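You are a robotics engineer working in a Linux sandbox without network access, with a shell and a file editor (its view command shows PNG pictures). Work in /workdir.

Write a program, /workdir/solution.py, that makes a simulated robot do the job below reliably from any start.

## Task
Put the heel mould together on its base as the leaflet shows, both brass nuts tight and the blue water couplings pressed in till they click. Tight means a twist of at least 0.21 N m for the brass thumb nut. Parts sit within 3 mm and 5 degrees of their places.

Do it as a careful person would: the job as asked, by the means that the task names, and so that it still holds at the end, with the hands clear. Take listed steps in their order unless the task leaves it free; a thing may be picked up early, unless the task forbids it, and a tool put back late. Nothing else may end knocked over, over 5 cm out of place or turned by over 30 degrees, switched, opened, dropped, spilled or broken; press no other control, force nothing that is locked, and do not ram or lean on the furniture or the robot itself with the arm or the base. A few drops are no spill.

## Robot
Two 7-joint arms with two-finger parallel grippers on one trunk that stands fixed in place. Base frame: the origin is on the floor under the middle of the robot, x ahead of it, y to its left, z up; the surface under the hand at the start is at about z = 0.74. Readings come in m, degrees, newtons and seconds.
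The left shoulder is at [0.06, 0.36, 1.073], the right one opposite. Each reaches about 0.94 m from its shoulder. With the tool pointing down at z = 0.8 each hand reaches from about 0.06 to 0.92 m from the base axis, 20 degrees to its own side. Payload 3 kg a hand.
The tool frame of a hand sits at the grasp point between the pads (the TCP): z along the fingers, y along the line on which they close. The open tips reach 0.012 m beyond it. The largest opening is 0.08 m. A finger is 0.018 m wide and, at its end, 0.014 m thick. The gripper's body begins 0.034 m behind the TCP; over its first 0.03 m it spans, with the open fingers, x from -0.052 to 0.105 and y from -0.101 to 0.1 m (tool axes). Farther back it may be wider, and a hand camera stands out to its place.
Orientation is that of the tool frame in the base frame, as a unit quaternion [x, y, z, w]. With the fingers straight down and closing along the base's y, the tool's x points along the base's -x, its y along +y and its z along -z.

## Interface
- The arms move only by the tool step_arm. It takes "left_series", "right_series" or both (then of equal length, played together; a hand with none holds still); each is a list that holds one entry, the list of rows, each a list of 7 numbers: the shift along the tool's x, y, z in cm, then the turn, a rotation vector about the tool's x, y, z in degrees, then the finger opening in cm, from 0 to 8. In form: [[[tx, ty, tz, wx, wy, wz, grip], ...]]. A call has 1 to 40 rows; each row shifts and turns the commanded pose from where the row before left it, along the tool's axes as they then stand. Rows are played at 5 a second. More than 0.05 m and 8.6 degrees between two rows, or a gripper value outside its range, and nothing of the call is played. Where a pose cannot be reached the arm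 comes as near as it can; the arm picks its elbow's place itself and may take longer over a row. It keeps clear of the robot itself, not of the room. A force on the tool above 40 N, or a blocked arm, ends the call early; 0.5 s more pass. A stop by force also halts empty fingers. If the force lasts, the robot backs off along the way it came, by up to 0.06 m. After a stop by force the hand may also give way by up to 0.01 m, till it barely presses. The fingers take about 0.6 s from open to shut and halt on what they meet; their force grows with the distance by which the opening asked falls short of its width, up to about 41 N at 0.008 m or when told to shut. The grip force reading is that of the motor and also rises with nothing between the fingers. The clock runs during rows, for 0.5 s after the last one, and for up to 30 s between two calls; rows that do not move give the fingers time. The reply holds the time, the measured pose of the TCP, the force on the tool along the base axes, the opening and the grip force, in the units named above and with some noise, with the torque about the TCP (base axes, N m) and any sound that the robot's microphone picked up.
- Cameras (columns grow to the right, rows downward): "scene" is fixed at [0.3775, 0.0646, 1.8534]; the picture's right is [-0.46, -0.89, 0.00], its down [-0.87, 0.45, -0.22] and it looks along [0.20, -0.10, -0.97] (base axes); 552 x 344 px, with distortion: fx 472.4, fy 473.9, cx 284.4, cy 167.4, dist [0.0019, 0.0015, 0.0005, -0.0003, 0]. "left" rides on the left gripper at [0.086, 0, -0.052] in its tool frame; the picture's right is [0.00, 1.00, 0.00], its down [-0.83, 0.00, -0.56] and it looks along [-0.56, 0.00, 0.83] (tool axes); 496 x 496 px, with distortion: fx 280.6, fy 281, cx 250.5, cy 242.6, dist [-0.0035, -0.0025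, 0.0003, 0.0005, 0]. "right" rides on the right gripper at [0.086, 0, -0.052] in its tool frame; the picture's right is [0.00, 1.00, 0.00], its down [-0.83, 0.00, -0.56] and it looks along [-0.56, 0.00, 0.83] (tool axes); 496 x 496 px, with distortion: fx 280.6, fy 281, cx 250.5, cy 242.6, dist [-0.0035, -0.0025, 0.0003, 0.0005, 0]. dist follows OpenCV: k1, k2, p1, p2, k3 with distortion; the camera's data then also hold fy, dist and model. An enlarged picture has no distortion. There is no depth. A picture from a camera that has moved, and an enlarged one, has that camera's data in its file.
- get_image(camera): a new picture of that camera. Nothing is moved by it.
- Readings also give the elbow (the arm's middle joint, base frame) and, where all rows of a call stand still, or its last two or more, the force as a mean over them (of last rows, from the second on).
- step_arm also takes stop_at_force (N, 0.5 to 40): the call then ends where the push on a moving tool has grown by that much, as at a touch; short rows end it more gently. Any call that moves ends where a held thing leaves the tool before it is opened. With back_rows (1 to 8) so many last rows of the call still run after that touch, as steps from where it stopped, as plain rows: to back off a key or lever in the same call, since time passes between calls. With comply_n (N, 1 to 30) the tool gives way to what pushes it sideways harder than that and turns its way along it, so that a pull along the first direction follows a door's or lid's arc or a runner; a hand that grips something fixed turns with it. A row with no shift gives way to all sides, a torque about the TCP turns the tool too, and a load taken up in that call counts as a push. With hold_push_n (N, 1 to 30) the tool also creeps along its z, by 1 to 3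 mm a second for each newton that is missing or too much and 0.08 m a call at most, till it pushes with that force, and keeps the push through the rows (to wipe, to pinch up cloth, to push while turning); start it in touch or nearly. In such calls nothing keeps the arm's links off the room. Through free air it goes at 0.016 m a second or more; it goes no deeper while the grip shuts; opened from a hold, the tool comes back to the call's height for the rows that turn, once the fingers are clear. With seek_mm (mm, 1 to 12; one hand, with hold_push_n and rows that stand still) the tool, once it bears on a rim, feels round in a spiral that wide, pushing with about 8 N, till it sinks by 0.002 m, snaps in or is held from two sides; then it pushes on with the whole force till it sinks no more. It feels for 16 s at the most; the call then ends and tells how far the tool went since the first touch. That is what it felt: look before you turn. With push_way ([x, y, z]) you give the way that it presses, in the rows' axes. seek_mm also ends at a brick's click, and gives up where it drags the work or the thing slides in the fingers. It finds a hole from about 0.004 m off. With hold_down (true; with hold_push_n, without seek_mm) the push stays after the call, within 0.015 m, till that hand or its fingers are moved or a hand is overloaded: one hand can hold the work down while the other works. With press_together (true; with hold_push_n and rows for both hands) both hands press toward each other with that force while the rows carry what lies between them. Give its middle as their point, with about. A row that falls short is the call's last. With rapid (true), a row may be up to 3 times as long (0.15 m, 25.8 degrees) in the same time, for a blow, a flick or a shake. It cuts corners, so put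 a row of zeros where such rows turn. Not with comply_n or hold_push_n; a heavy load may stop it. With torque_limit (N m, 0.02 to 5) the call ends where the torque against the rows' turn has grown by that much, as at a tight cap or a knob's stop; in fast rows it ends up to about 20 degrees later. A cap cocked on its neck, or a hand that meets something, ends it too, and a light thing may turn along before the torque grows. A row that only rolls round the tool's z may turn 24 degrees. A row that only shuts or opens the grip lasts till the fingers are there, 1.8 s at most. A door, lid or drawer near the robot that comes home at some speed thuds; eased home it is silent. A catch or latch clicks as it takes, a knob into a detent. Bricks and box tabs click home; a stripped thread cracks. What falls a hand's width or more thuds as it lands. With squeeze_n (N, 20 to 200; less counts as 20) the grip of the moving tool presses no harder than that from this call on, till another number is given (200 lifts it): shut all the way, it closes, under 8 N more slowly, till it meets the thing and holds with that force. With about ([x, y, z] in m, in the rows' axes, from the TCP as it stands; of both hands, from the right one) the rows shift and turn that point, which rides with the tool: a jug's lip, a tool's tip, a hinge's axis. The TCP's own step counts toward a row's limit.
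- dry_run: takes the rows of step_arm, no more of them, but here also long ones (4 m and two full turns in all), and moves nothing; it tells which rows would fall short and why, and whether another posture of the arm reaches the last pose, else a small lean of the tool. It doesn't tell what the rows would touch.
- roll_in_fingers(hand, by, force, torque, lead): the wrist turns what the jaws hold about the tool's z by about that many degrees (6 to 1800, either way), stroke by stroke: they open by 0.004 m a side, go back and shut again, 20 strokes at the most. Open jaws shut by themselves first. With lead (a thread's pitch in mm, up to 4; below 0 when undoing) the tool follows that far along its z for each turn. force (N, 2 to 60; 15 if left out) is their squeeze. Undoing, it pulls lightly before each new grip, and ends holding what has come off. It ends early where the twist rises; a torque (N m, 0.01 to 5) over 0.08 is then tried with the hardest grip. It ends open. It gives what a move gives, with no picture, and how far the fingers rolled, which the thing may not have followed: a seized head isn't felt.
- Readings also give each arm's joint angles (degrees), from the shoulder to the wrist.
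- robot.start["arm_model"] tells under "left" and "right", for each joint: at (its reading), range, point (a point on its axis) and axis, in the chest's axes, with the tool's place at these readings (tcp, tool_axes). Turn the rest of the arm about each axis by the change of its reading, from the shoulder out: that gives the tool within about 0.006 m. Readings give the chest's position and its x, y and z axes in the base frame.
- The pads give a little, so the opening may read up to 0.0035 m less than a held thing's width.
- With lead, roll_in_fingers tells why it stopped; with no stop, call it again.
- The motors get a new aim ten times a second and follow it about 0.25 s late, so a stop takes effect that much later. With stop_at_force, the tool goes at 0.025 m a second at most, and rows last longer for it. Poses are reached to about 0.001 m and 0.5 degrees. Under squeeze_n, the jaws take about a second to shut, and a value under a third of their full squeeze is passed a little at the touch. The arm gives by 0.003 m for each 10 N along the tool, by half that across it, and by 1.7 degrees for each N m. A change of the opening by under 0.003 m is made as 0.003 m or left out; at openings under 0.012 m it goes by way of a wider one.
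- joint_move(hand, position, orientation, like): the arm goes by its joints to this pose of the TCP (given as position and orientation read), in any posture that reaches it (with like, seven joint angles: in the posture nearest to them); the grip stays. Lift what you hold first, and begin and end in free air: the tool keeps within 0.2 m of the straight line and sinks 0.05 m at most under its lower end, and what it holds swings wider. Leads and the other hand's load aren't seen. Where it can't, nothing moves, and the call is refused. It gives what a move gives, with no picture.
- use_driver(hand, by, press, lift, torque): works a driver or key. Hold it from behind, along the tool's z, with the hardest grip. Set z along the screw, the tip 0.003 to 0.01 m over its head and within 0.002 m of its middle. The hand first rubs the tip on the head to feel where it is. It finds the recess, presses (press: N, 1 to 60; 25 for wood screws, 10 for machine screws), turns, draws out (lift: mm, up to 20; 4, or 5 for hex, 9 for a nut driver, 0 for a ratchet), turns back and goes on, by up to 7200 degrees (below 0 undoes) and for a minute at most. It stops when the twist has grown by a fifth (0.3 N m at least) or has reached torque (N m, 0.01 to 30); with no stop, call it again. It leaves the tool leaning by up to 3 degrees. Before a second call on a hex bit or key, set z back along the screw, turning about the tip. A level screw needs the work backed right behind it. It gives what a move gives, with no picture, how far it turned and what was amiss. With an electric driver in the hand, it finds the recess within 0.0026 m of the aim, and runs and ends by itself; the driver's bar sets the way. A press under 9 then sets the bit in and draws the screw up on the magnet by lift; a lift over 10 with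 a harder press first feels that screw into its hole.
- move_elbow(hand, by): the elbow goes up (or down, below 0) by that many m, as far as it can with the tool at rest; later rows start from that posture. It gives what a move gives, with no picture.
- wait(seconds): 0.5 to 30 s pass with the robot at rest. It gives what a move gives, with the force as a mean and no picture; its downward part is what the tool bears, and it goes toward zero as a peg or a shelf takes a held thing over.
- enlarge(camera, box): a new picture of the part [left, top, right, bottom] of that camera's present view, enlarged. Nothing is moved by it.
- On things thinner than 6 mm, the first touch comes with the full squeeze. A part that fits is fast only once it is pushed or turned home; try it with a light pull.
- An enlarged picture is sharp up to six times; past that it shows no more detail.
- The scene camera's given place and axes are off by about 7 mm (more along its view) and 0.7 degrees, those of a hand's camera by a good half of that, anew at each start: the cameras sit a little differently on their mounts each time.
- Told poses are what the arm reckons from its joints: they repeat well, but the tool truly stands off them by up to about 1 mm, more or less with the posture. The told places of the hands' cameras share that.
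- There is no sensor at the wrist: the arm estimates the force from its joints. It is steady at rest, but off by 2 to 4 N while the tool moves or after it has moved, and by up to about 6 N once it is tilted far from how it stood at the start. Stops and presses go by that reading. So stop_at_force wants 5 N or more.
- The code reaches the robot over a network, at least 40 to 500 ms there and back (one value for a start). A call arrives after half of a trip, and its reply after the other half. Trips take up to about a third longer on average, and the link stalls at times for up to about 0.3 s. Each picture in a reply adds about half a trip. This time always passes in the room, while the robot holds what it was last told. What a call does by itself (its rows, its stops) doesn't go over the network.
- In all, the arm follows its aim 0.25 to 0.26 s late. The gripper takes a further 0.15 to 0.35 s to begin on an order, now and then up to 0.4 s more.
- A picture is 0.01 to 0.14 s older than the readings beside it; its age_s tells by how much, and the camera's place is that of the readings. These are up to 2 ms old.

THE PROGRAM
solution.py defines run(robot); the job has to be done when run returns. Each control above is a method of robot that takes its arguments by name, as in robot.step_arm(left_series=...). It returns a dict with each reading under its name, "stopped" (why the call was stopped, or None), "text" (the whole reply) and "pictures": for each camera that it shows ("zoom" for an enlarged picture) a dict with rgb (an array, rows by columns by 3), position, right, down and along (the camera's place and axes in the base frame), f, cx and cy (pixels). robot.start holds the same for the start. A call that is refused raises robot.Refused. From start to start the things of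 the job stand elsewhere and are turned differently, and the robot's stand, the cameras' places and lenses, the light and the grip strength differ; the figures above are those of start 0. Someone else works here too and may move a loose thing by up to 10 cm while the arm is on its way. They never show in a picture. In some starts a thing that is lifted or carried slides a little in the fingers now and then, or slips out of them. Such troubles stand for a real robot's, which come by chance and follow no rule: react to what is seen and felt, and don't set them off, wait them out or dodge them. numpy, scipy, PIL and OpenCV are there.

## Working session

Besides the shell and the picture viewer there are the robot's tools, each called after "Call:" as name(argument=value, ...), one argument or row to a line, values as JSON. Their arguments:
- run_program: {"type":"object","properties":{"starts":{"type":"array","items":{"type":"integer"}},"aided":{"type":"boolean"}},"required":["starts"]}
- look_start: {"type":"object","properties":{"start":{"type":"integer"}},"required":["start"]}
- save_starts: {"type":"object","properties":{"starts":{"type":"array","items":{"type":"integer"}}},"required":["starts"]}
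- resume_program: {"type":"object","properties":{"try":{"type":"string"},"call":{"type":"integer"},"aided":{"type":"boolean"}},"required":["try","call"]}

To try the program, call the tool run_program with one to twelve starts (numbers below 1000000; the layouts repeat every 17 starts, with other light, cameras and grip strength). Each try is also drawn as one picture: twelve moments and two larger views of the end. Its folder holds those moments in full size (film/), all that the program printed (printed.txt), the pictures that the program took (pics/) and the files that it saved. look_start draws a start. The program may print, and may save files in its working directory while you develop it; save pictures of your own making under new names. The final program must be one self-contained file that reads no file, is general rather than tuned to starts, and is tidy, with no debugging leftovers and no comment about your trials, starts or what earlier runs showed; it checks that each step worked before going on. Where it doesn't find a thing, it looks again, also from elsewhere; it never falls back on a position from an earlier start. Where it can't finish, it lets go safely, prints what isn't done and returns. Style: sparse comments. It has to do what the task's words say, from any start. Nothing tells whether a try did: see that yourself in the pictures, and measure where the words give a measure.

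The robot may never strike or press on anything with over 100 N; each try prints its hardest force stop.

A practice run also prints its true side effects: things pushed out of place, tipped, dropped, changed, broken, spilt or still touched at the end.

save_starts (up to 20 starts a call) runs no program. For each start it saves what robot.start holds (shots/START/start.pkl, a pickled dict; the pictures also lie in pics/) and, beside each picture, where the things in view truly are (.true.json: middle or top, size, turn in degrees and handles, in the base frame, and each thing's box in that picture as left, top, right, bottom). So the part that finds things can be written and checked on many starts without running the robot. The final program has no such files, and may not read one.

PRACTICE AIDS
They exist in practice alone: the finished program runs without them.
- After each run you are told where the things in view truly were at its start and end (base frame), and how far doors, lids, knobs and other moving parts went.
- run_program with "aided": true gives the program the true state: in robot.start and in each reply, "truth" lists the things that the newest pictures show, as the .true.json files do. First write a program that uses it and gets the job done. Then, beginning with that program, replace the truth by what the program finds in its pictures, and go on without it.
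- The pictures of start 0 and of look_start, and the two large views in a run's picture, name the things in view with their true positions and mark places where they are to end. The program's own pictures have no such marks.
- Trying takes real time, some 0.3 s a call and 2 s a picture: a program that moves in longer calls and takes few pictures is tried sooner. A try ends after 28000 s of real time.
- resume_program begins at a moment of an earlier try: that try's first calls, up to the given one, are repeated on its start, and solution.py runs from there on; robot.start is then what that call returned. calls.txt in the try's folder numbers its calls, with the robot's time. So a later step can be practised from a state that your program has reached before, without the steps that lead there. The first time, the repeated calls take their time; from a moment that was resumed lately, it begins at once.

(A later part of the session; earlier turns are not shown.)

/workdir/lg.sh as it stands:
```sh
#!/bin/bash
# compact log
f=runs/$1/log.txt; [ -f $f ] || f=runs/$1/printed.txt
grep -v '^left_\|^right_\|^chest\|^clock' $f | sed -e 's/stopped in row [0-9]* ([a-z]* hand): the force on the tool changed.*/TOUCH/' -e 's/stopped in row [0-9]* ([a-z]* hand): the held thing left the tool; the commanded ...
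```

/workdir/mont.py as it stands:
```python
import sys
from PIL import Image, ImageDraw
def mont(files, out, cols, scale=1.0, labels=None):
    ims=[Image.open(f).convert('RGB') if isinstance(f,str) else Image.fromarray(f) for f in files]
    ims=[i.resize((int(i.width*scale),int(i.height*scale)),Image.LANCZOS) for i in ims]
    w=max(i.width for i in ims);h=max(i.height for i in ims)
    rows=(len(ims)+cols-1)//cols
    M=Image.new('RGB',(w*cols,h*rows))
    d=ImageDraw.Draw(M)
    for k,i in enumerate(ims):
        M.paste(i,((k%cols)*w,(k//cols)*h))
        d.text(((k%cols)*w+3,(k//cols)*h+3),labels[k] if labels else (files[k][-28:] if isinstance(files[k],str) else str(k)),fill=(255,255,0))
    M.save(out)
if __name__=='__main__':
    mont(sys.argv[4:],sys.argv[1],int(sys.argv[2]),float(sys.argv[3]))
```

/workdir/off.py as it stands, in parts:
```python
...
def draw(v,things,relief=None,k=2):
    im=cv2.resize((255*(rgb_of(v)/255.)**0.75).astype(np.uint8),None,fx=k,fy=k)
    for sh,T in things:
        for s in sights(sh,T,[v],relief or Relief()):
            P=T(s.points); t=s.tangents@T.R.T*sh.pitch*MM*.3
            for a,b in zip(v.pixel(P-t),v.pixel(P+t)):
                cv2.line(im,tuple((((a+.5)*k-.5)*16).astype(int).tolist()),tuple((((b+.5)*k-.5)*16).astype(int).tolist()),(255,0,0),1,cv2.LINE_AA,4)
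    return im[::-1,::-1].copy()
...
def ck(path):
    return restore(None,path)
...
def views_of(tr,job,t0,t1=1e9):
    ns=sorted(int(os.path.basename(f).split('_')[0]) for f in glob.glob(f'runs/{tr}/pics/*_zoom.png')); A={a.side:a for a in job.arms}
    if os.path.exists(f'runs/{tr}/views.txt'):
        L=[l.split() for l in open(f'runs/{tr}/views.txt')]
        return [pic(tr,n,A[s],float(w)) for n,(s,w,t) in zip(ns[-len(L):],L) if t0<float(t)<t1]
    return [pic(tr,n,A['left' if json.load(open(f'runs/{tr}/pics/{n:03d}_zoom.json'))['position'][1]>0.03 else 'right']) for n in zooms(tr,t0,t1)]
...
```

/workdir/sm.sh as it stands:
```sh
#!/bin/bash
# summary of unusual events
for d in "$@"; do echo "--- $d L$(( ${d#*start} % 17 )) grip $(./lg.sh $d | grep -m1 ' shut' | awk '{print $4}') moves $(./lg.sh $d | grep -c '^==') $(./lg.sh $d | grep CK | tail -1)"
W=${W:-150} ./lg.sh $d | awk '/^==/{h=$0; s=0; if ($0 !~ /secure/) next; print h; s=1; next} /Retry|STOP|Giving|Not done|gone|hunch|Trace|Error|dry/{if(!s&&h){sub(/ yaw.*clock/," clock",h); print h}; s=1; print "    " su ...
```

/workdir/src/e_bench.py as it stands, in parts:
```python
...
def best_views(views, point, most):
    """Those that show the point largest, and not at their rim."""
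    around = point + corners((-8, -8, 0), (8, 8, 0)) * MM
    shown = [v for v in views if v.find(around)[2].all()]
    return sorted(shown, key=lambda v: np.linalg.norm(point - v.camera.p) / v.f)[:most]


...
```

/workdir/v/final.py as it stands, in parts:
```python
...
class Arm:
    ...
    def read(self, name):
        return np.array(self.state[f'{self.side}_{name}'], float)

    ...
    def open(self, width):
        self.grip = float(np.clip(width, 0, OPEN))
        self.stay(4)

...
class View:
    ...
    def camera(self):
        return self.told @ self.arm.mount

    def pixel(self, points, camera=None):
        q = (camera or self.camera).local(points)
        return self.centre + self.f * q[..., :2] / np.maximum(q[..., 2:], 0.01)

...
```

```bash
cd /workdir; for t in 035_start86 035_start90 035_start102 032_start98 032_start100; do echo "--- $t"; grep -v ' no \|review\|large\|CK\|socket' runs/$t/log.txt | grep -B4 'STOP.*40 N' | sed -e 's/the readings are from after the stop//' -e 's/the commanded pose is now the measured one//' -e 's/  */ /g' -e 's/stopped in row [0-9]* ([a-z]* hand): the force on the tool changed.*/TOUCH/' | cut -c1-260; done
```

```text
--- 035_start86
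 lower [-0.2 0.2 9. ] [-1.4 1.3 1.1] TOUCH
 push [ 0.1 -0.2 -0.1] [-7.2 2. 16.5] [-0.28 0.08 0.12] None 
 push [0. 0. 0.] [-4.1 2. 15.3] [-0.25 0.06 0.12] None 
 push [-0.1 0. 0. ] [-0.2 0.5 14.5] [-0.27 0.05 0.13] None 
 STOP stopped in row 4 (left hand): the force on the tool passed its limit at 40 N (); 0.0 [0.679 0.176 0.823] 
--
 lower [ 0.5 -0.4 9.1] [-1.4 1.9 3.1] TOUCH
 push [ 0.1 -0.2 -0.1] [-4.2 4.3 14.7] [-0.12 -0.02 0.07] None 
 push [ 0. 0. -0.1] [-3.4 2.4 15.9] [-0.19 -0.01 0.06] None 
 push [0. 0.3 0. ] [ 1. 1.2 14.9] [-0.21 -0.02 0.06] None 
 STOP stopped in row 3 (left hand): the force on the tool passed its limit at 40 N (); 0.01 [0.68 0.175 0.823] 
--- 035_start90
== secure water coupling at +64 mm 1.2 0
 lower [0.3 0.3 1.6] [-1.3 -0.6 5.3] None 
 HEARD heard: snap 1954.0
 push [ 1.7 0.2 -1.6] [-4.5 -3.5 28.2] [ 0.26 0.38 -0.08] None heard: snap
 STOP stopped in row 2 (right hand): the force on the tool passed its limit at 40 N (); 0.08 [0.451 0.5 1.122] 
--- 035_start102
 elbow right 26.36
 elbow now 13.18 [-0.3 0.7 0.8]
found cavity block [ 0.7268 -0.0166 0.7545] 89 0.53 0.92 5.89 0.06 1
found cavity block [ 0.5492 -0.0144 0.7544] 90 0.53 0.92 4.9 0.15 1
 STOP stopped in row 8 (right hand): the force on the tool passed its limit at 40 N (); 0.08 [ 0.685 -0.037 0.875] 
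--- 032_start98
 s001 confirm 0.9 0.98 23.42 0.38 0.07
 lower [-0.1 -0.1 -0.3] [0.6 0.6 2.3] None 
 shut 51.7 52.0 35.4
 s002 in hand 0.88 1 [-0.5 -0.2 -0.9] [ 0.1 -0. -0.1]
 STOP stopped in row 21 (left hand): the force on the tool passed its limit at 40 N (); 0.05 [0.366 0.06 0.76 ] 
--- 032_start100
 lower [ 0.2 -0.5 -0.5] [-0.5 -1.1 0.5] None 
 lower [ 0.5 -0.2 4.8] [-0.5 -0.3 0.3] TOUCH
 HEARD heard: snap 1482.1
 push [-0.1 0.1 -5.4] [-8. 2.9 24.5] [0.27 0.19 0.08] None heard: snap
 STOP stopped in row 3 (left hand): the force on the tool passed its limit at 40 N (); 0.02 [0.636 0.019 0.847] 
```

```bash
cd /workdir; for s in 92 101; do echo "--- $s"; W=110 ./lg.sh 035_start$s | awk '/INJECT Retry core/{p=1} p' | grep -v 'review\|large\|CK' | awk '!/ no / || $(NF-2)>1.5' | head -30; done; N=30 W=130 ./sm.sh 035_start102
```

```text
--- 92
INJECT Retry core pin [0.635 -0.114 0.875] 0.0 318.8
Retrying: the core pin slipped out
 socket core pin [0.634 -0.113 0.746] 0.45 0.32 0.45 0.93 0.45
 socket core pin [0.634 -0.178 0.746] None None 0 0 -9
found core pin [0.6249 -0.104 0.7685] 89 0.8 0.99 7.18 0.0 2
found core pin [0.6202 -0.0944 0.7685] 90 0.77 0.97 6.02 0.0 2
 no core pin [0.6349 -0.1377 0.7885] 90 0.5 0.98 2.86 0.0 2
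 no core pin [0.6133 -0.154 0.776 ] 89 0.44 1.0 2.5 0.0 2
 no core pin [0.6335 -0.1778 0.7631] 155 0.49 1.0 2.07 0.0 2
 verify core pin [0.625 -0.104 0.769] 0.88 0.99 9.12 0.07 0.94
Retrying: no grip is found on the core pin
 socket core pin [0.634 -0.113 0.746] 0.03 1.28 0.48 0.94 0.48
 socket core pin [0.634 -0.178 0.746] None None 0 0 -9
 no core pin [0.5128 0.0987 0.762 ] 91 0.44 0.96 1.91 0.0 1
found core pin [0.6252 -0.1032 0.7673] 93 0.73 0.98 6.17 0.0 2
found core pin [0.6202 -0.0944 0.7686] 91 0.76 0.96 5.8 0.0 2
found core pin [0.6144 -0.1375 0.7773] 90 0.47 0.99 3.04 0.0 2
 no core pin [0.6147 -0.1375 0.778 ] 89 0.45 0.99 2.82 0.0 2
 no core pin [0.6153 -0.1641 0.7782] 88 0.37 0.99 1.65 0.0 2
 elbow right 21.8
 elbow now 17.09 [-0.6 -0.4 0.2]
 verify core pin [0.625 -0.104 0.769] 0.89 0.98 8.2 1.36 4.69
Retrying: no grip is found on the core pin
 socket core pin [0.634 -0.113 0.746] None None 0 0 -9
 socket core pin [0.634 -0.178 0.746] 11.66 -0.18 0.38 0.99 0.28
 no core pin [0.5747 0.1673 0.7676] 87 0.55 0.8 1.81 0.48 1
 no core pin [0.6332 -0.1783 0.7628] 152 0.47 1.0 1.71 0.0 2
 no core pin [0.651 -0.1412 0.7897] 33 0.4 0.98 1.69 0.0 2
 no core pin [0.6467 -0.065 0.7995] 90 0.39 0.96 1.58 0.0 2
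 no core pin [0.5023 -0.1787 0.7636] 94 0.45 0.91 1.81 0.0 1
--- 101
INJECT Retry core pin [0.683 0.023 0.848] 0.0 319.5
Retrying: the core pin slipped out
 socket core pin [0.684 0.023 0.746] 0.76 -1.17 0.35 0.99 0.35
 no core pin [0.7007 0.1721 0.771 ] 90 0.4 0.97 1.71 0.0 1
found core pin [0.6659 0.0119 0.7691] 90 0.78 0.99 6.34 0.0 2
found core pin [0.6658 0.0119 0.769 ] 91 0.79 0.99 6.27 0.0 2
found core pin [0.662 0.0347 0.7796] 90 0.51 0.99 3.35 0.0 2
found core pin [0.6643 0.0347 0.7703] 89 0.51 1.0 3.28 0.0 2
 no core pin [0.6998 0.0608 0.7883] 33 0.41 1.0 1.92 0.0 2
 no core pin [0.6641 0.0841 0.7824] 90 0.41 0.99 1.74 0.0 2
 elbow left 24.57
 elbow now 17.59 [0.6 0.3 -0.2]
 verify core pin [0.665 0.012 0.769] 0.85 0.99 7.59 0.5 1.94
Retrying: no grip is found on the core pin
 socket core pin [0.684 0.023 0.746] 12.36 3.77 0.45 1.0 0.35
found core pin [0.6656 0.0119 0.7689] 91 0.83 0.99 6.45 0.0 2
found core pin [0.6656 0.0119 0.7689] 91 0.83 0.99 6.45 0.0 2
 no core pin [0.6643 0.0465 0.7774] 90 0.46 0.99 2.39 0.0 2
 no core pin [0.6643 0.0465 0.7774] 90 0.45 0.99 2.3 0.0 2
 no core pin [0.6706 0.0838 0.7912] 35 0.44 0.96 2.02 0.0 2
 no core pin [0.7008 0.0707 0.7883] 87 0.4 0.99 1.64 0.0 2
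 verify core pin [0.666 0.012 0.769] 0.88 0.99 8.02 0.15 0.7
Retrying: no grip is found on the core pin
 socket core pin [0.684 0.023 0.746] 12.3 3.6 0.45 1.0 0.35
found core pin [0.6642 0.0462 0.7782] 89 0.48 0.99 3.18 0.0 2
 no core pin [0.6648 0.0352 0.7678] 85 0.53 0.99 2.55 0.0 2
 no core pin [0.6989 0.0829 0.7911] 21 0.42 0.94 2.14 0.0 2
 no core pin [0.7041 0.0451 0.7777] 154 0.47 1.0 1.95 0.0 2
 no core pin [0.6705 0.0828 0.7913] 32 0.44 0.95 1.91 0.0 2
 verify core pin [0.665 0.035 0.767] 0.6 1.0 3.88 15.85 179.21
--- 035_start102 L0 grip 32.5 moves 10 CK ck_1252.5.pkl real 2745
== core pin [0.514 0.007 0.758] to core pin at -32 mm right 1.78 clock 305.9
    INJECT Retry core pin [0.635 -0.028 0.836] 0.0 345.6
    Retrying: the core pin slipped out
== cavity block [0.55 -0.226 0.766] to cavity block at +18 mm right 0.85 clock 629.2
    INJECT Retry cavity block [0.622 -0.014 0.905] 0.0 660.7
    Retrying: the cavity block slipped out
     STOP stopped in row 8 (right hand): the force on the tool passed its limit at 40 N (the readings are from after the stop); the co
    hunch cavity block [0.549 -0.014 0.754] 3.8
    gone core pin [0.635 0.037 0.764]
    hunch cavity block [0.472 -0.2 0.785] 0.59
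    hunch cavity block [0.57 -0.006 0.752] 0.21
    hunch cavity block [0.652 0.339 0.754] -0.03
    hunch cavity block [0.464 0.294 0.766] -0.04
    hunch cavity block [0.672 0.018 0.772] 0.11
    hunch core pin [0.545 0.085 0.748] 0.54
    hunch core pin [0.714 0.026 0.752] -0.05
    hunch core pin [0.57 0.104 0.752] -0.18
    hunch core pin [0.612 0.17 0.752] -0.36
    hunch core pin [0.574 0.074 0.758] -0.49
    hunch core pin [0.507 0.05 0.748] -0.5
    hunch core pin [0.684 0.042 0.752] -0.94
    hunch core pin [0.614 0.144 0.772] -1.03
    hunch core pin [0.682 -0.068 0.752] -1.11
    hunch core pin [0.681 -0.008 0.765] -0.65
    hunch core pin [0.7 0. 0.752] -0.98
    hunch core pin [0.688 0.082 0.752] -1.12
    hunch core pin [0.516 0.12 0.752] -1.21
    hunch core pin [0.692 -0.09 0.752] -1.23
    hunch core pin [0.678 -0.028 0.772] -0.65
    hunch core pin [0.664 -0.098 0.772] -0.95
```

```bash
cd /workdir; cat > t13.py <<'EOF'
exec(open('off.py').read())
ims=[]
for tr,P,t0 in (('035_start92',(0.622,-0.104,0.768),318.8),('035_start101',(0.666,0.012,0.768),319.5),('035_start102',(0.626,0.032,0.79),660.7)):
    job=ck(f'{tr}/ck_{t0}.pkl'); views=views_of(tr,job,t0,t0+150); P=np.array(P)
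    row=[]
    for v in best_views(views,P,4):
        im=draw(v,[],k=2); u=(495-v.pixel(P))*2; s=int(0.13*v.f/np.linalg.norm(P-v.camera.p)*2)
        row.append(cv2.resize(cv2.getRectSubPix(im,(s,s),(float(u[0]),float(u[1]))),(380,380)))
    ims.append(np.hstack(row))
cv2.imwrite('v/b.png',np.vstack(ims)[...,::-1])
EOF
python3 t13.py; W=110 ./lg.sh 035_start102 | awk '/INJECT Retry cavity/{p=1} p' | grep -v 'review\|large\|CK' | awk '!/ no / || $(NF-2)>2.5' | head -36
```

```text
INJECT Retry cavity block [0.622 -0.014 0.905] 0.0 660.7
Retrying: the cavity block slipped out
 unwind right True 40.6 [44. -46. -52. 135. -35. 79. 30.]
 elbow right 26.36
 elbow now 13.18 [-0.3 0.7 0.8]
 socket cavity block [0.635 0.023 0.76 ] None None 0 0 -9
 no cavity block [0.5359 -0.01 0.767 ] 90 0.39 0.99 3.53 0.44 0
found cavity block [0.7268 -0.0166 0.7545] 89 0.53 0.92 5.89 0.06 1
found cavity block [0.5492 -0.0144 0.7544] 90 0.53 0.92 4.9 0.15 1
 STOP stopped in row 8 (right hand): the force on the tool passed its limit at 40 N (the readings are from aft
 verify cavity block [0.726 -0.022 0.754] 0.11 0.01 -12.73 5.02 2.1
 no cavity block [0.4724 -0.2 0.7846] 92 0.37 0.99 2.67 0.0 1
 no cavity block [0.4699 -0.2005 0.7834] 88 0.38 0.99 2.64 0.0 1
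found cavity block [0.5512 -0.0272 0.7545] 90 0.63 0.95 7.84 0.0 0
 no cavity block [0.6517 0.3386 0.7545] 89 0.68 0.98 5.39 0.92 0
 no cavity block [0.4638 0.2942 0.766 ] 0 0.35 0.97 2.54 0.17 0
 elbow left 22.1
 elbow now 9.42 [-0.6 1. -0.9]
 elbow right 27.46
 elbow now 7.56 [0.1 0.1 0.3]
 verify cavity block [0.552 -0.025 0.755] 0.07 0.05 -12.38 2.21 0.05
hunch cavity block [0.549 -0.014 0.754] 3.8
 elbow left 20.41
 elbow now 14.54 [0.1 -0.2 -0.3]
 elbow right 20.86
 elbow now 15.0 [0.1 0. 0.1]
gone core pin [0.635 0.037 0.764]
hunch cavity block [0.472 -0.2 0.785] 0.59
hunch cavity block [0.57 -0.006 0.752] 0.21
found cavity block [0.6208 -0.0549 0.7977] 1 0.72 0.97 5.64 0.87 1
 verify cavity block [0.617 -0.053 0.797] 0.41 0.78 2.33 4.27 4.46
hunch cavity block [0.652 0.339 0.754] -0.03
 elbow left 26.68
 elbow now 6.3 [0.9 0.4 0.3]
hunch cavity block [0.464 0.294 0.766] -0.04
 socket core pin [0.635 0.037 0.746] None None 0 0 -9
```

View /workdir/v/b.png

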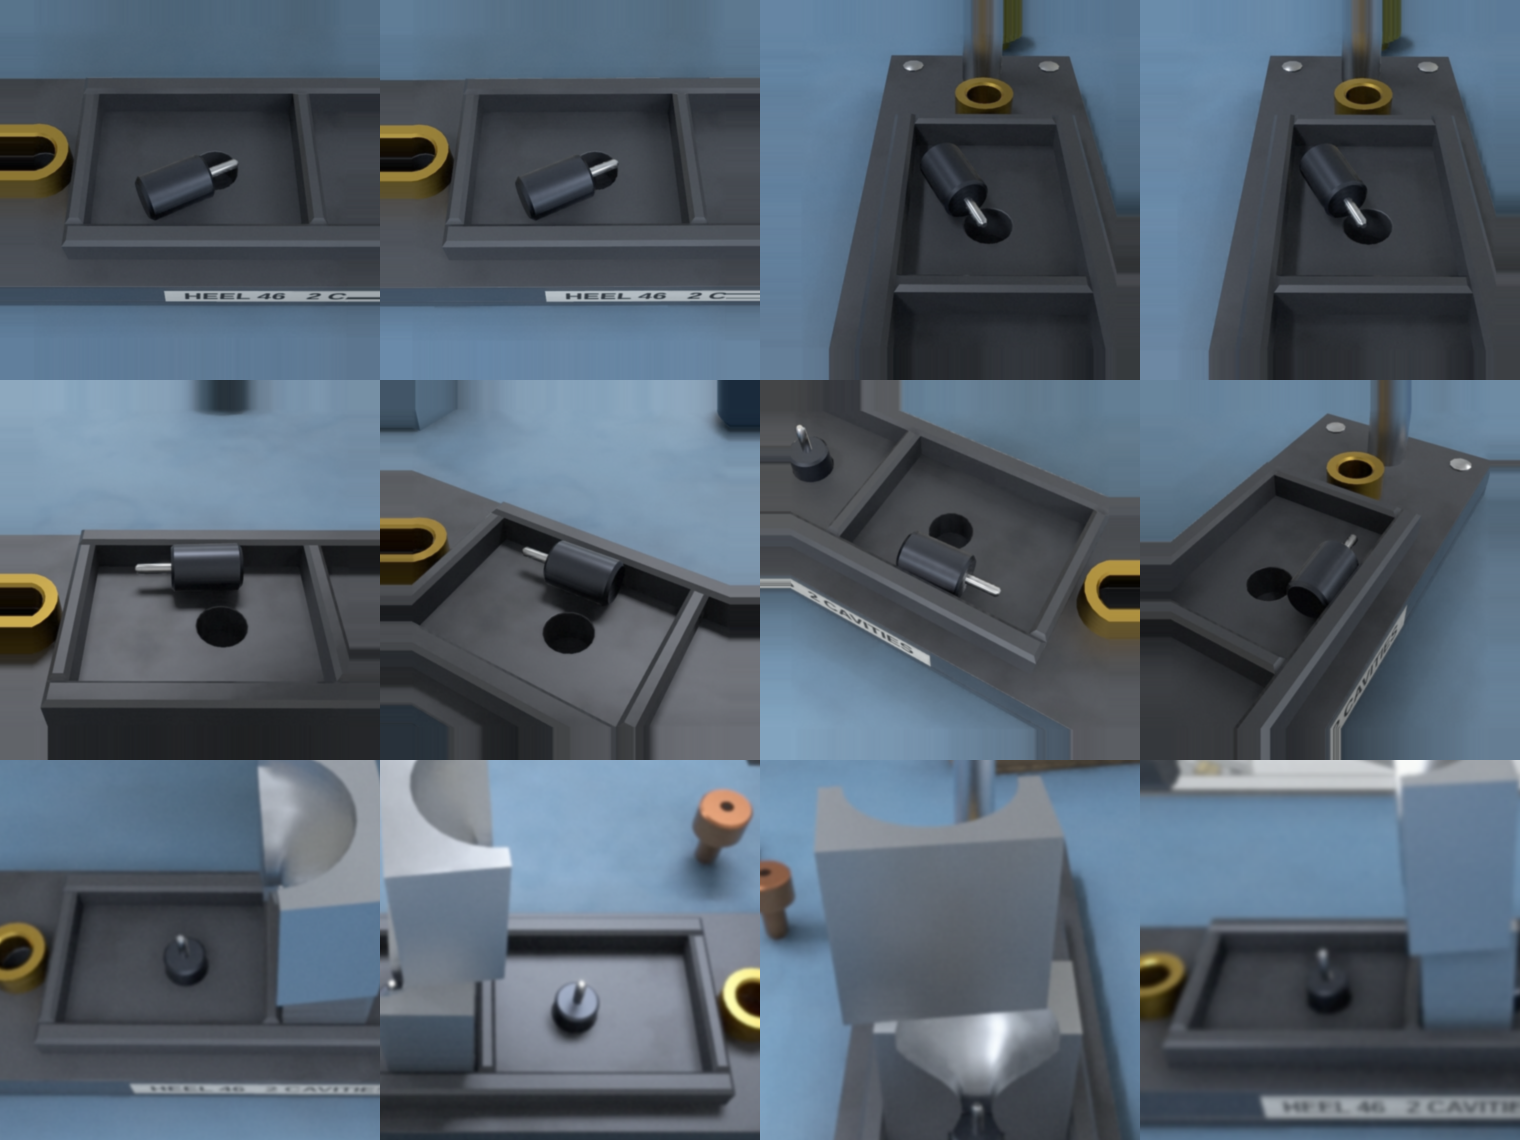

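```bash
cd /workdir && wc -l src/*.py && cat src/g_work.py
```

```text
   236 src/a_geom.py
    48 src/a_note.py
   117 src/b_parts.py
   192 src/c_arm.py
   274 src/d_sight.py
   417 src/e_bench.py
   309 src/f_plan.py
   424 src/g_work.py
   242 src/h_job.py
  2259 total


HAND = np.vstack([PALM, fingers(0, OPEN / 2, OPEN)])
TOUCH = 10
GIVE = 0.22 * MM


class Mover:
    """Moves the hands over the table and looks at things."""

    def __init__(self, bench, arms):
        self.bench, self.arms = bench, arms
        self.move = self.held = None

    def routes(self, arm, start, target, load=None, but=()):
        """Ways over everything from one pose to another, straight or by the near side of the table; the best first."""
        relief, found = self.bench.relief(*but, least=0.05), []
        cloud = HAND if load is None else np.vstack([HAND, load])
        inward = [Pose(end.R, np.clip(end.p, (0.47, -0.45, 0), (0.5, 0.45, 9))) for end in (start, target)]
        for via in ([], inward[:1], inward[1:], inward):
            ends = [start, *via, target]
            R, p = stacked([start] + [pose for a, b in zip(ends, ends[1:]) for pose in arm.between(a, b, 0.012, 5)])
            lowest = floors(cloud, R, p, relief, (10,)).max() + 0.012
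            for floor in lowest + 0.02 * np.arange(8):
                cost, forearm = arm.posture(R, np.maximum(p, (-9, -9, floor)))
                if headroom(forearm, relief).min() > 0:
                    break
            cost = floor - TABLE + 0.04 * len(via) + 0.3 * (cost.max() == np.inf)
            stops = [Pose(end.R, np.maximum(end.p, (-9, -9, floor))) for end in ends] + [target]
            if cost < 0.2 and not via:
                yield stops
            else:
                found.append((cost, stops))
        yield from (stops for _, stops in sorted(found, key=lambda pair: pair[0]))

    def over(self, pose, least=0.06, cloud=HAND):
        """The pose raised till the hand is clear of everything, however wide it opens."""
        floor = floors(cloud, *stacked([pose]), self.bench.relief(), (10,))[0, 0]
        return Pose(pose.R, (*pose.p[:2], max(pose.p[2] + least, floor + 0.012)))

    def intrusion(self, pose, opening, *but):
        """How far short of the pose the hand would be stopped, coming from above."""
        return floors(np.vstack([PALM, fingers(opening)]), *stacked([pose]), self.bench.relief(*but), (0,))[0, 0] - pose.p[2]

    def load(self, arm):
        return self.held(self.move.thing.shape.skin[:500]) if self.held and self.move.arm is arm else None

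    def fly(self, arm, target):
        """Moves the hand over everything to a pose; gives whether it got there."""
        if self.load(arm) is None and arm.grip < OPEN:
            self.drive(arm, self.over(arm.aim, 0), step=0.01)
            arm.grip = OPEN
        for stops in self.routes(arm, arm.aim, target, self.load(arm)):
            if arm.can(*stops):
                self.drive(arm, *[stop for stop in stops[:-1] for _ in range(3)], target, target)
                note_arm(arm)
                return np.linalg.norm(arm.pose.p - target.p) < 0.01 and np.linalg.norm(rotvec(arm.pose.R @ target.R.T)) < 0.07
        return False

    def park(self, arm):
        """Brings the hand home, and the arm back to an easy posture, which it loses over many moves."""
        arrived = np.linalg.norm(arm.pose.p - arm.home.p) < 0.02 or self.fly(arm, arm.home)
        if not arrived:
            self.drive(arm, Pose(arm.aim.R, np.maximum(arm.aim.p, (-9, -9, arm.home.p[2]))))
        if not arrived or arm.is_wound:
            note('  unwind', arm.side, arrived, arm.swivel, arm.read('joint angles').round())
            arm.unwind()
            self.check_hold(arm.state['stopped'])

    def travel(self, arm, target):
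        for each in sorted(self.arms, key=lambda each: each is arm):
            if each is not arm or arm.is_wound and not self.held:
                self.park(each)
        if not self.fly(arm, target):
            self.park(arm)
            if not self.fly(arm, target):
                raise Trouble(f'the {arm.side} hand finds no way')
        if arm.swivel > 20:
            note('  elbow', arm.side, arm.swivel)
            arm.act('move_elbow', by=0.3)
            note('  elbow now', arm.swivel, ((arm.pose.p - target.p) / MM).round(1))
            self.check_hold(arm.state['stopped'])

    def drive(self, arm, *stops, **options):
        """A move that may be stopped only by a touch that it feels for; gives whether it was."""
        stopped = arm.go(*stops, **options)['stopped']
        self.check_hold(stopped)
        if stopped and 'stop_at_force' not in options:
            raise Trouble(f'the {arm.side} hand was {stopped}')
        return bool(stopped)

    def check_hold(self, stopped):
        if stopped and 'as was asked' not in stopped: note('  STOP', stopped, self.move and self.move.arm.width, self.move and self.move.arm.pose.p.round(3), self.move and heard(self.move.arm))
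        if self.held and ('left the tool' in str(stopped) or self.move.arm.width < 3 * MM):
            self.bench.leads.append((self.move.arm.pose @ self.held)(self.move.thing.shape.middle))
            self.held = None
            raise Mishap(f'the {self.move.thing.shape.name} slipped out')

    def lower(self, arm, end, past=0.0, force=TOUCH, first=()):
        """Goes down to a pose, or till it touches; gives how far short of it the hand stays."""
        if headroom(arm.forearm + end.p - arm.pose.p, self.bench.relief()) < -4 * MM:
            raise Trouble(f'there is no room for the {arm.side} forearm')
        n = 0 if self.held else int((arm.aim.p[2] - end.p[2] - 0.01) / (5 * MM))
        if n < 2 or not self.drive(arm, end.shifted(0.01 * Z), step=5 * MM, stop_at_force=force):
            self.drive(arm, *first, end.shifted(-past * Z), step=2 * MM, stop_at_force=force)
        note('  lower', ((arm.pose.p - end.p) / MM).round(1), arm.read('ft_force').round(1), arm.state['stopped'], heard(arm))
        return arm.pose.p[2] - end.p[2]

    def peer(self, point, distance, span, count=2):
        """Pictures of a place from several sides."""
        relief, options, views = self.bench.relief(), [], []
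        marks = point + square(span / MM / 4, span / MM / 8)
        marks[:, 2] += np.clip(5 * MM - relief.gap(marks), 0, None)
        for arm in self.arms:
            poses = [arm.aiming(point, distance * k, attitude(yaw, lean))
                     for k in (1, 1.35) for yaw in range(0, 360, 30) for lean in (-12, 4, 20)]
            R, p = stacked(poses)
            low = floors(HAND[::3], R, p, relief, (15,))[:, 0] + 0.02 > p[:, 2]
            for pose, cost in zip(poses, np.where(low, np.inf, reach_cost(arm, R, p, relief))):
                way = pose(arm.lens.p) - point
                hidden = (relief.gap(marks[:, None] + unit(point + way - marks)[:, None] * RAY[10:, None]) < 0).any(1).mean()
                options.append([cost + 6 * hidden + 3 * np.linalg.norm(way) / distance + arm.effort(pose), arm, pose, way])
        for _ in range(count + 4):
            cost, arm, pose, way = min(options, key=lambda option: option[0])
            if cost == np.inf or len(views) == count:
                break
            for option in options:
                option[0] += 4 * ramp(angle(option[3], way), 50, 5)
            with contextlib.suppress(Trouble):
                self.travel(arm, pose)
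                views.append(arm.look(point, span))
        return views

    def close_views(self, shape, point):
        return self.peer(point, 0.17, 2 * shape.radius + 0.07, 3)

    def confirm(self, arm, thing, leeway=1):
        """Fits a thing anew from where the hand hovers, and in doubt from more sides; gives how it has shifted, if only a little."""
        shape, old, hover = thing.shape, squared(thing.shape, thing.pose), arm.aim
        span = 2 * shape.radius + 0.04
        views = [arm.look(thing.middle, span)]
        verdict, pose = self.bench.refit(thing, views)
        shot(views[0], [(shape, pose)], 'confirm')
        note('  confirm', *verdict, *shape.apart(pose, old))
        sure = shape.alike(pose, old) and verdict.edges > 0.6 or lies_flat(shape, pose) and verdict.edges > 0.78
        if shape is not PLATE and (not sure or views[0].find(pose(shape.skin[:100]))[2].mean() < 0.7):
            views += self.peer(thing.middle, 0.17, span + 0.03)
            verdict, pose = self.bench.refit(thing, views)
            shot(views[-1], [(shape, pose)], 'confirm2')
            note('  confirm again', *verdict, *shape.apart(pose, old))
        if not verdict.firm:
            self.bench.lose(thing)
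            raise Mishap(f'the {shape.name} is not where it was')
        thing.pose = shape.nearest(squared(shape, pose), old)
        if not shape.alike(thing.pose, old, leeway):
            raise Mishap(f'the {shape.name} lies otherwise than thought')
        if len(views) > 1:
            self.travel(arm, hover)
        return thing.pose @ old.inv()


class Worker(Mover):
    """Handles single parts and keeps the bench up to date."""

    def take(self, move):
        arm, thing = move.arm, move.thing
        self.travel(arm, self.over(move.grasp))
        grasp, width = self.confirm(arm, thing, 2.4) @ move.grasp, np.ptp(move.held(thing.shape.skin)[:, 1])
        if np.linalg.norm(grasp.p - move.grasp.p) > 2.5 * MM and self.intrusion(grasp, move.opening, thing) > 0:
            raise Mishap(f'the {thing.shape.name} lies too near something else')
        routes = self.routes(arm, grasp, move.goal.pose @ move.held.inv(), move.held(thing.shape.skin[:500]), (thing,))
        if not any(arm.can(grasp, *stops) for stops in routes):
            raise Trouble('the move is out of reach')
        arm.grip = move.opening
        self.drive(arm, *[self.over(grasp)] * 4)
        if self.lower(arm, grasp) > 2.5 * MM:
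            raise Trouble(f'something is in the way of the {thing.shape.name}')
        held = move.held.shifted(((arm.pose.inv() @ grasp @ move.held).p - move.held.p) * (1, 0, 1))
        arm.open(0)
        note('  shut', arm.width / MM, width / MM, arm.read('gripper_force'))
        if not 0.6 * width < arm.width < move.opening - 4 * MM:
            if arm.width < 3 * MM:
                self.bench.doubt(thing)
            arm.open(move.opening)
            raise Trouble(f'the grip on the {thing.shape.name} failed')
        self.bench.things.remove(thing)
        thing.pose, self.move, self.held = arm.pose @ held, move, held
        self.drive(arm, grasp.shifted(0.03 * Z), step=4 * MM)
        if self.bench.rim[cell_of(thing.middle)] < 0.11:
            self.leave_rim(arm)

    def leave_rim(self, arm):
        """Draws the held part inward low over the table, since near the edge a fall would end on the floor."""
        relief, rim, ways = self.bench.relief(), self.bench.rim, []
        cloud = np.vstack([PALM, fingers(arm.width), self.load(arm)])
        for degrees in range(0, 360, 20):
            R, p = stacked([arm.aim.shifted(far * level(degrees)) for far in np.linspace(0, 0.15, 16)])
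            p[:, 2] = max(floors(cloud, R, p, relief, (10,)).max() + 0.01, p[0, 2])
            cost = 1.5 * (p[0, 2] - arm.aim.p[2]) + rim[cell_of(p[0])] - rim[cell_of(p[-1])] + reach_cost(arm, R, p, relief).max() / 200
            ways.append((cost, [Pose(R[0], p[i]) for i in (0, 0, -1)]))
        cost, stops = min(ways, key=lambda way: way[0])
        note('  rim', cost, rim[cell_of(stops[0].p)], rim[cell_of(stops[-1].p)], (stops[0].p[2] - arm.aim.p[2]) / MM)
        if cost < 0 and arm.can(*stops):
            self.drive(arm, *stops, step=0.02)

    def in_hand(self):
        """Sees how the part sits in the fingers; in doubt, against more than one background."""
        arm, shape = self.move.arm, self.move.thing.shape
        tool, start, views = arm.pose, arm.pose @ self.held, []
        for rise in (0, 0.035, 0.08):
            if rise:
                self.drive(arm, *[tool.shifted(rise * (Z - X / 2))] * 3, step=0.02)
            views.append(arm.look((arm.pose @ self.held)(shape.middle), 2 * shape.radius + 0.025))
            views[-1].told = tool @ arm.pose.inv() @ views[-1].told
            pose = refine(shape, start, views, Relief.BARE, (1, 1, 1, 0.4, 0.6, 0.4), axes=tool.R)
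            edges = judge(shape, pose, views, Relief.BARE).edges
            if edges > 0.8:
                break
        else:
            steps, tries = grid(range(-12, 13), [0], range(-12, 13)) @ tool.R.T * MM, []
            for degrees in range(-27, 28, 3):
                turned = start.turned(turn(tool.R[:, 1], degrees), tool(PAD))
                score = scan(shape, turned, steps, views, Relief.BARE, 100) - 5 * np.linalg.norm(steps, axis=1)
                tries.append((score.max() - abs(degrees) / 500, turned.shifted(steps[score.argmax()])))
            for _, rough in sorted(tries, key=lambda t: -t[0])[:4]:
                other = refine(shape, rough, views, Relief.BARE, (2, 1, 2, 0.5, 3, 0.5), axes=tool.R)
                if judge(shape, other, views, Relief.BARE).edges > edges + 0.05:
                    edges, pose = judge(shape, other, views, Relief.BARE).edges, other
        shot(views[-1], [(shape, pose)], 'hand')
        note('  in hand', edges, len(views), ((pose(shape.middle) - start(shape.middle)) @ tool.R / MM).round(1), np.degrees(rotvec(pose.R @ start.R.T) @ tool.R).round(1))
        if edges > 0.45:
            self.held = tool.inv() @ pose

    def bring(self, shift):
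        """Carries the held part to a place near its goal, and checks the hold on the way."""
        arm, goal = self.move.arm, self.move.goal
        self.travel(arm, self.over((goal.pose @ self.held.inv()).shifted(shift), 0, self.load(arm)).shifted(0.035 * Z))
        self.in_hand()
        end = goal.pose @ self.held.inv()
        if self.intrusion(end, arm.width + 2 * MM) > 4 * MM:
            raise Trouble(f'the {self.move.thing.shape.name} has slid too far in the fingers')
        hover = end.shifted(shift)
        self.drive(arm, Pose(hover.R, np.maximum(hover.p, (-9, -9, arm.aim.p[2]))), hover, hover, step=0.014, bend=4)

    def host_shift(self, arm, slot):
        """How far a slot seems to lie from where it is thought to be; the held part's look shares that error."""
        shape, host, view = self.move.thing.shape, self.bench.all(slot.host)[0], arm.view(5, 5, 490, 490)
        for piece in shape.pieces:
            view.cover(view.camera.local((arm.pose @ self.held)(piece)))
        relief = self.bench.solids(host)
        pose = refine(host.shape, host.pose, [view], relief, (1, 1, 0.3, 0.05, 0.05, 0.1), (1.5, 1, 0.6))
        shot(view, [(host.shape, pose)], 'host')
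        note('  host', judge(host.shape, pose, [view], relief).edges, ((pose(slot.local.p) - host.pose(slot.local.p)) / MM).round(1))
        if judge(host.shape, pose, [view], relief).edges > 0.45:
            return pose(slot.local.p) - host.pose(slot.local.p)
        return arm.pose.R[:, 1] * self.held(shape.middle)[1]

    def insert(self):
        """Brings the held part into its slot; gives the tool's pose for the part fully home."""
        arm, goal, slot = self.move.arm, self.move.goal, self.move.goal.slot
        aside = self.bench.all(slot.host)[0].pose.R @ slot.aside
        hover, gate = aside + (slot.entry + 0.012) * Z, (0.017 if aside.any() else slot.entry + 3 * MM) * Z
        for radius in (1.5, 2.5, 1.5):
            self.bring(hover)
            seat = goal.settled.shifted(self.host_shift(arm, slot)) @ self.held.inv()
            self.drive(arm, *[seat.shifted(hover)] * 3, step=5 * MM)
            if self.lower(arm, seat.shifted(aside + gate)) < 2 * MM:
                arm.aim = arm.pose
                if self.feel_in(arm, seat, seat.shifted(gate), radius * MM):
                    if aside.any():
                        snug = Pose(seat.R, (*(seat.p - aside / 2)[:2], arm.pose.p[2] + MM))
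                        self.drive(arm, snug, step=MM, stop_at_force=TOUCH)
                    return seat
            self.drive(arm, Pose(seat.R, (*arm.pose.p[:2], seat.p[2] + hover[2])), step=4 * MM)
        raise Trouble(f'the {slot.name} does not go in')

    def feel_in(self, arm, seat, gate, radius):
        """Lowers the part into its slot; where it catches, pushes harder, then tries all round."""
        goal = self.move.goal
        short = goal.pose.p - goal.settled.p
        enough = max(short[2] + 1.5 * MM, goal.slot.tight)
        self.lower(arm, seat.shifted(short), 1.5 * MM, first=[gate] * 2)
        for degrees in (None, 0, 180, 60, 240, 120, 300):
            high = arm.pose.p[2] - seat.p[2]
            if high < enough:
                return True
            if degrees is None:
                self.lower(arm, seat.shifted(short), 4 * MM, 2 * TOUCH)
            else:
                aim = seat.shifted(radius * level(degrees))
                self.drive(arm, arm.pose.shifted(4 * MM * Z), *[aim.shifted((high + 4 * MM) * Z)] * 2)
                self.lower(arm, aim.shifted(short), 2 * MM, 1.5 * TOUCH)
        return arm.pose.p[2] - seat.p[2] < max(enough, min(goal.slot.entry / 2, 6 * MM))

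    def push(self, arm, force):
        """Presses down till the hand sinks no more. Under load it strays aside and cants the part, so it yields to that force."""
        aside, snaps = np.zeros(3), arm.snaps
        for _ in range(6):
            before = arm.pose.p
            arm.press(force, aside)
            aside = np.clip(GIVE * arm.read('ft_force'), -2 * MM, 2 * MM) * (1, 1, 0)
            note('  push', ((arm.pose.p - before) / MM).round(1), arm.read('ft_force').round(1), arm.read('moment').round(2), arm.state['stopped'], heard(arm))
            if arm.snaps > snaps or before[2] - arm.pose.p[2] < 0.6 * MM and np.linalg.norm(aside) < 0.5 * MM:
                break

    def tighten(self, arm, seat):
        """Screws the nut down; it is tight once the twist has stopped the wrist, and at once stops it again."""
        stops = 0
        for _ in range(6):
            reply = arm.act('roll_in_fingers', by=1800, force=60, torque=0.3, lead=1.25)
            note('  roll', ((arm.pose.p - seat.p) / MM).round(1), reply['stopped'], heard(arm), arm.state['clock'])
            stops = stops * (reply['fingers rolled'] < 120) + 1 if 'torque asked' in str(reply['stopped']) else 0
            if stops == 2:
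                break
        arm.grip = arm.width
        return stops == 2

    def set_down(self, goal):
        self.bring(0.04 * Z)
        if self.lower(self.move.arm, goal.pose @ self.held.inv(), 1.5 * MM) > 0.01:
            raise Trouble('the place on the table is not free')
        self.let_go(goal.settled)

    def abandon(self):
        """Puts the held part down on whatever is under it."""
        arm, shape = self.move.arm, self.move.thing.shape
        self.lower(arm, arm.pose.shifted(-height_of(shape, arm.pose @ self.held) * MM * Z))
        self.let_go(arm.pose @ self.held)

    def let_go(self, pose):
        """Opens a little and rises; the part is taken to be at the pose."""
        arm, thing = self.move.arm, self.move.thing
        thing.pose, self.held = pose, None
        self.bench.things.append(thing)
        if arm.grip == 0:
            arm.open(max(arm.width, np.ptp(self.move.held(thing.shape.skin)[:, 1])) + 5 * MM)
        self.withdraw(arm)

    def withdraw(self, arm):
        self.drive(arm, arm.pose.shifted(0.02 * Z), step=4 * MM)
        self.drive(arm, self.over(arm.aim, 0.035))
        arm.open(OPEN)

    def transfer(self, move):
        arm, thing, goal = move.arm, move.thing, move.goal
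        note('==', thing.shape.name, thing.middle.round(3), 'to', goal.slot.name if goal.slot else goal.pose.p.round(3), arm.side, move.cost, desc(move.grasp), '>', desc(goal.pose @ move.held.inv()), 'clock', arm.state['clock'])
        if self.held:
            self.move = move
        else:
            self.take(move)
        if goal.slot is None:
            self.set_down(goal)
            with contextlib.suppress(Trouble):
                self.confirm(arm, thing)
            return
        snaps, seat = arm.snaps, self.insert()
        thing.slot, thing.tries = goal.slot, 0
        if goal.slot.tight and thing.shape is not NUT:
            self.push(arm, 25)
            self.drive(arm, *[arm.aim.shifted(GIVE * arm.read('ft_force')[2] * Z)] * 2)
            arm.aim = arm.pose
        thing.fast = self.tighten(arm, seat) if thing.shape is NUT else arm.snaps > snaps or thing.shape is not COUPLING
        self.let_go(goal.settled)
        self.inspect(arm, thing)

    def inspect(self, arm, thing):
        """Sees whether a part sits in its slot, and how high; if not, it is noted where it is, or lost."""
        shape, span = thing.shape, 2 * thing.shape.radius + 0.04
        views = [arm.look(thing.middle, span)]
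        edges, pose = self.bench.seating(thing, views)
        if edges < 0.6 or not shape.alike(pose.shifted((thing.pose.p - pose.p) * Z * bool(thing.slot.tight)), thing.pose, 0.8):
            views += self.peer(thing.middle, 0.15 + shape.radius, span)
            edges, pose = self.bench.seating(thing, views)
        off, tilt = pose(shape.middle) - thing.middle, shape.apart(pose, thing.pose)[1]
        thing.high = max(off[2], 0.0)
        thing.done = thing.fast and thing.high < (1.2 if shape is SPRUE and not thing.tries else 2) * MM and tilt < 3.5
        if edges < 0.48:
            self.bench.lose(thing)
            raise Trouble(f'the {thing.slot.name} is not seen in its place')
        if np.linalg.norm(off[:2]) > 2.5 * MM or not (thing.done or thing.slot.tight or thing.tries < 1 and shape is not CAVITY):
            thing.pose, thing.slot, thing.done, thing.tries = pose, None, False, 0
            raise Trouble(f'the {shape.name} does not sit right')

    def secure(self, thing):
        """Screws or presses home a part that is in its slot but not yet fast."""
        nut, top = thing.shape is NUT, thing.pose((0, 0, thing.shape.hull[:, 2].max()))
        note('== secure', thing.slot.name, thing.high / MM, thing.tries)
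        thing.tries += 1
        tip = (0, 0, 0) if nut else (4.5 * MM, 0, 0.012)
        options = [(arm, Pose(R, top - R @ tip)) for arm in self.arms for R in map(attitude, range(0, 360, 30))]
        relief = self.bench.relief(thing)
        arm, seat = min(options, key=lambda o: reach_cost(o[0], *stacked([o[1]]), relief)[0] + o[0].effort(o[1]))
        self.travel(arm, self.over(seat, 0.035 + thing.high))
        snaps = arm.snaps
        arm.open(0.04 if nut else 0)
        if nut:
            self.lower(arm, seat.shifted(thing.high * Z))
            thing.fast = self.tighten(arm, seat)
        else:
            self.lower(arm, seat, 1.5 * MM)
            self.push(arm, 28 if thing.slot.tight else 15)
            if thing.slot.tight and (arm.pose.p[2] > seat.p[2] + 2 * MM or not thing.fast and arm.snaps == snaps):
                inward = unit((arm.shoulder - seat.p) * (1, 1, 0))
                self.drive(arm, arm.aim.shifted(7 * MM * (0.22 * inward - Z)), step=MM, stop_at_force=20)
                note('  hard', ((arm.pose.p - seat.p) / MM).round(1), arm.read('ft_force').round(1))
            thing.fast = thing.fast or arm.snaps > snaps
        self.withdraw(arm)
        self.inspect(arm, thing)

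    def pull(self, plate, pull):
        arm = pull.arm
        note('== pull', arm.side, pull.opening, desc(pull.start), np.linalg.norm(pull.start.p - pull.end.p))
        self.travel(arm, self.over(pull.start))
        self.confirm(arm, plate)
        if not arm.can(pull.start, pull.end, self.over(pull.end)):
            raise Trouble('the plate is out of reach')
        arm.open(pull.opening)
        if self.lower(arm, pull.start) > 3 * MM:
            raise Trouble('something is in the way behind the plate')
        self.bench.lose(plate)
        self.drive(arm, pull.end, pull.end, step=4 * MM, stop_at_force=25)
        note('  pulled', ((arm.pose.p - pull.end.p) / MM).round(1), arm.read('ft_force'), arm.state['stopped'])
        clear = arm.pose.shifted(2 * MM * unit(pull.start.p - pull.end.p))
        self.drive(arm, clear, clear, clear.shifted(0.03 * Z), step=4 * MM)
```

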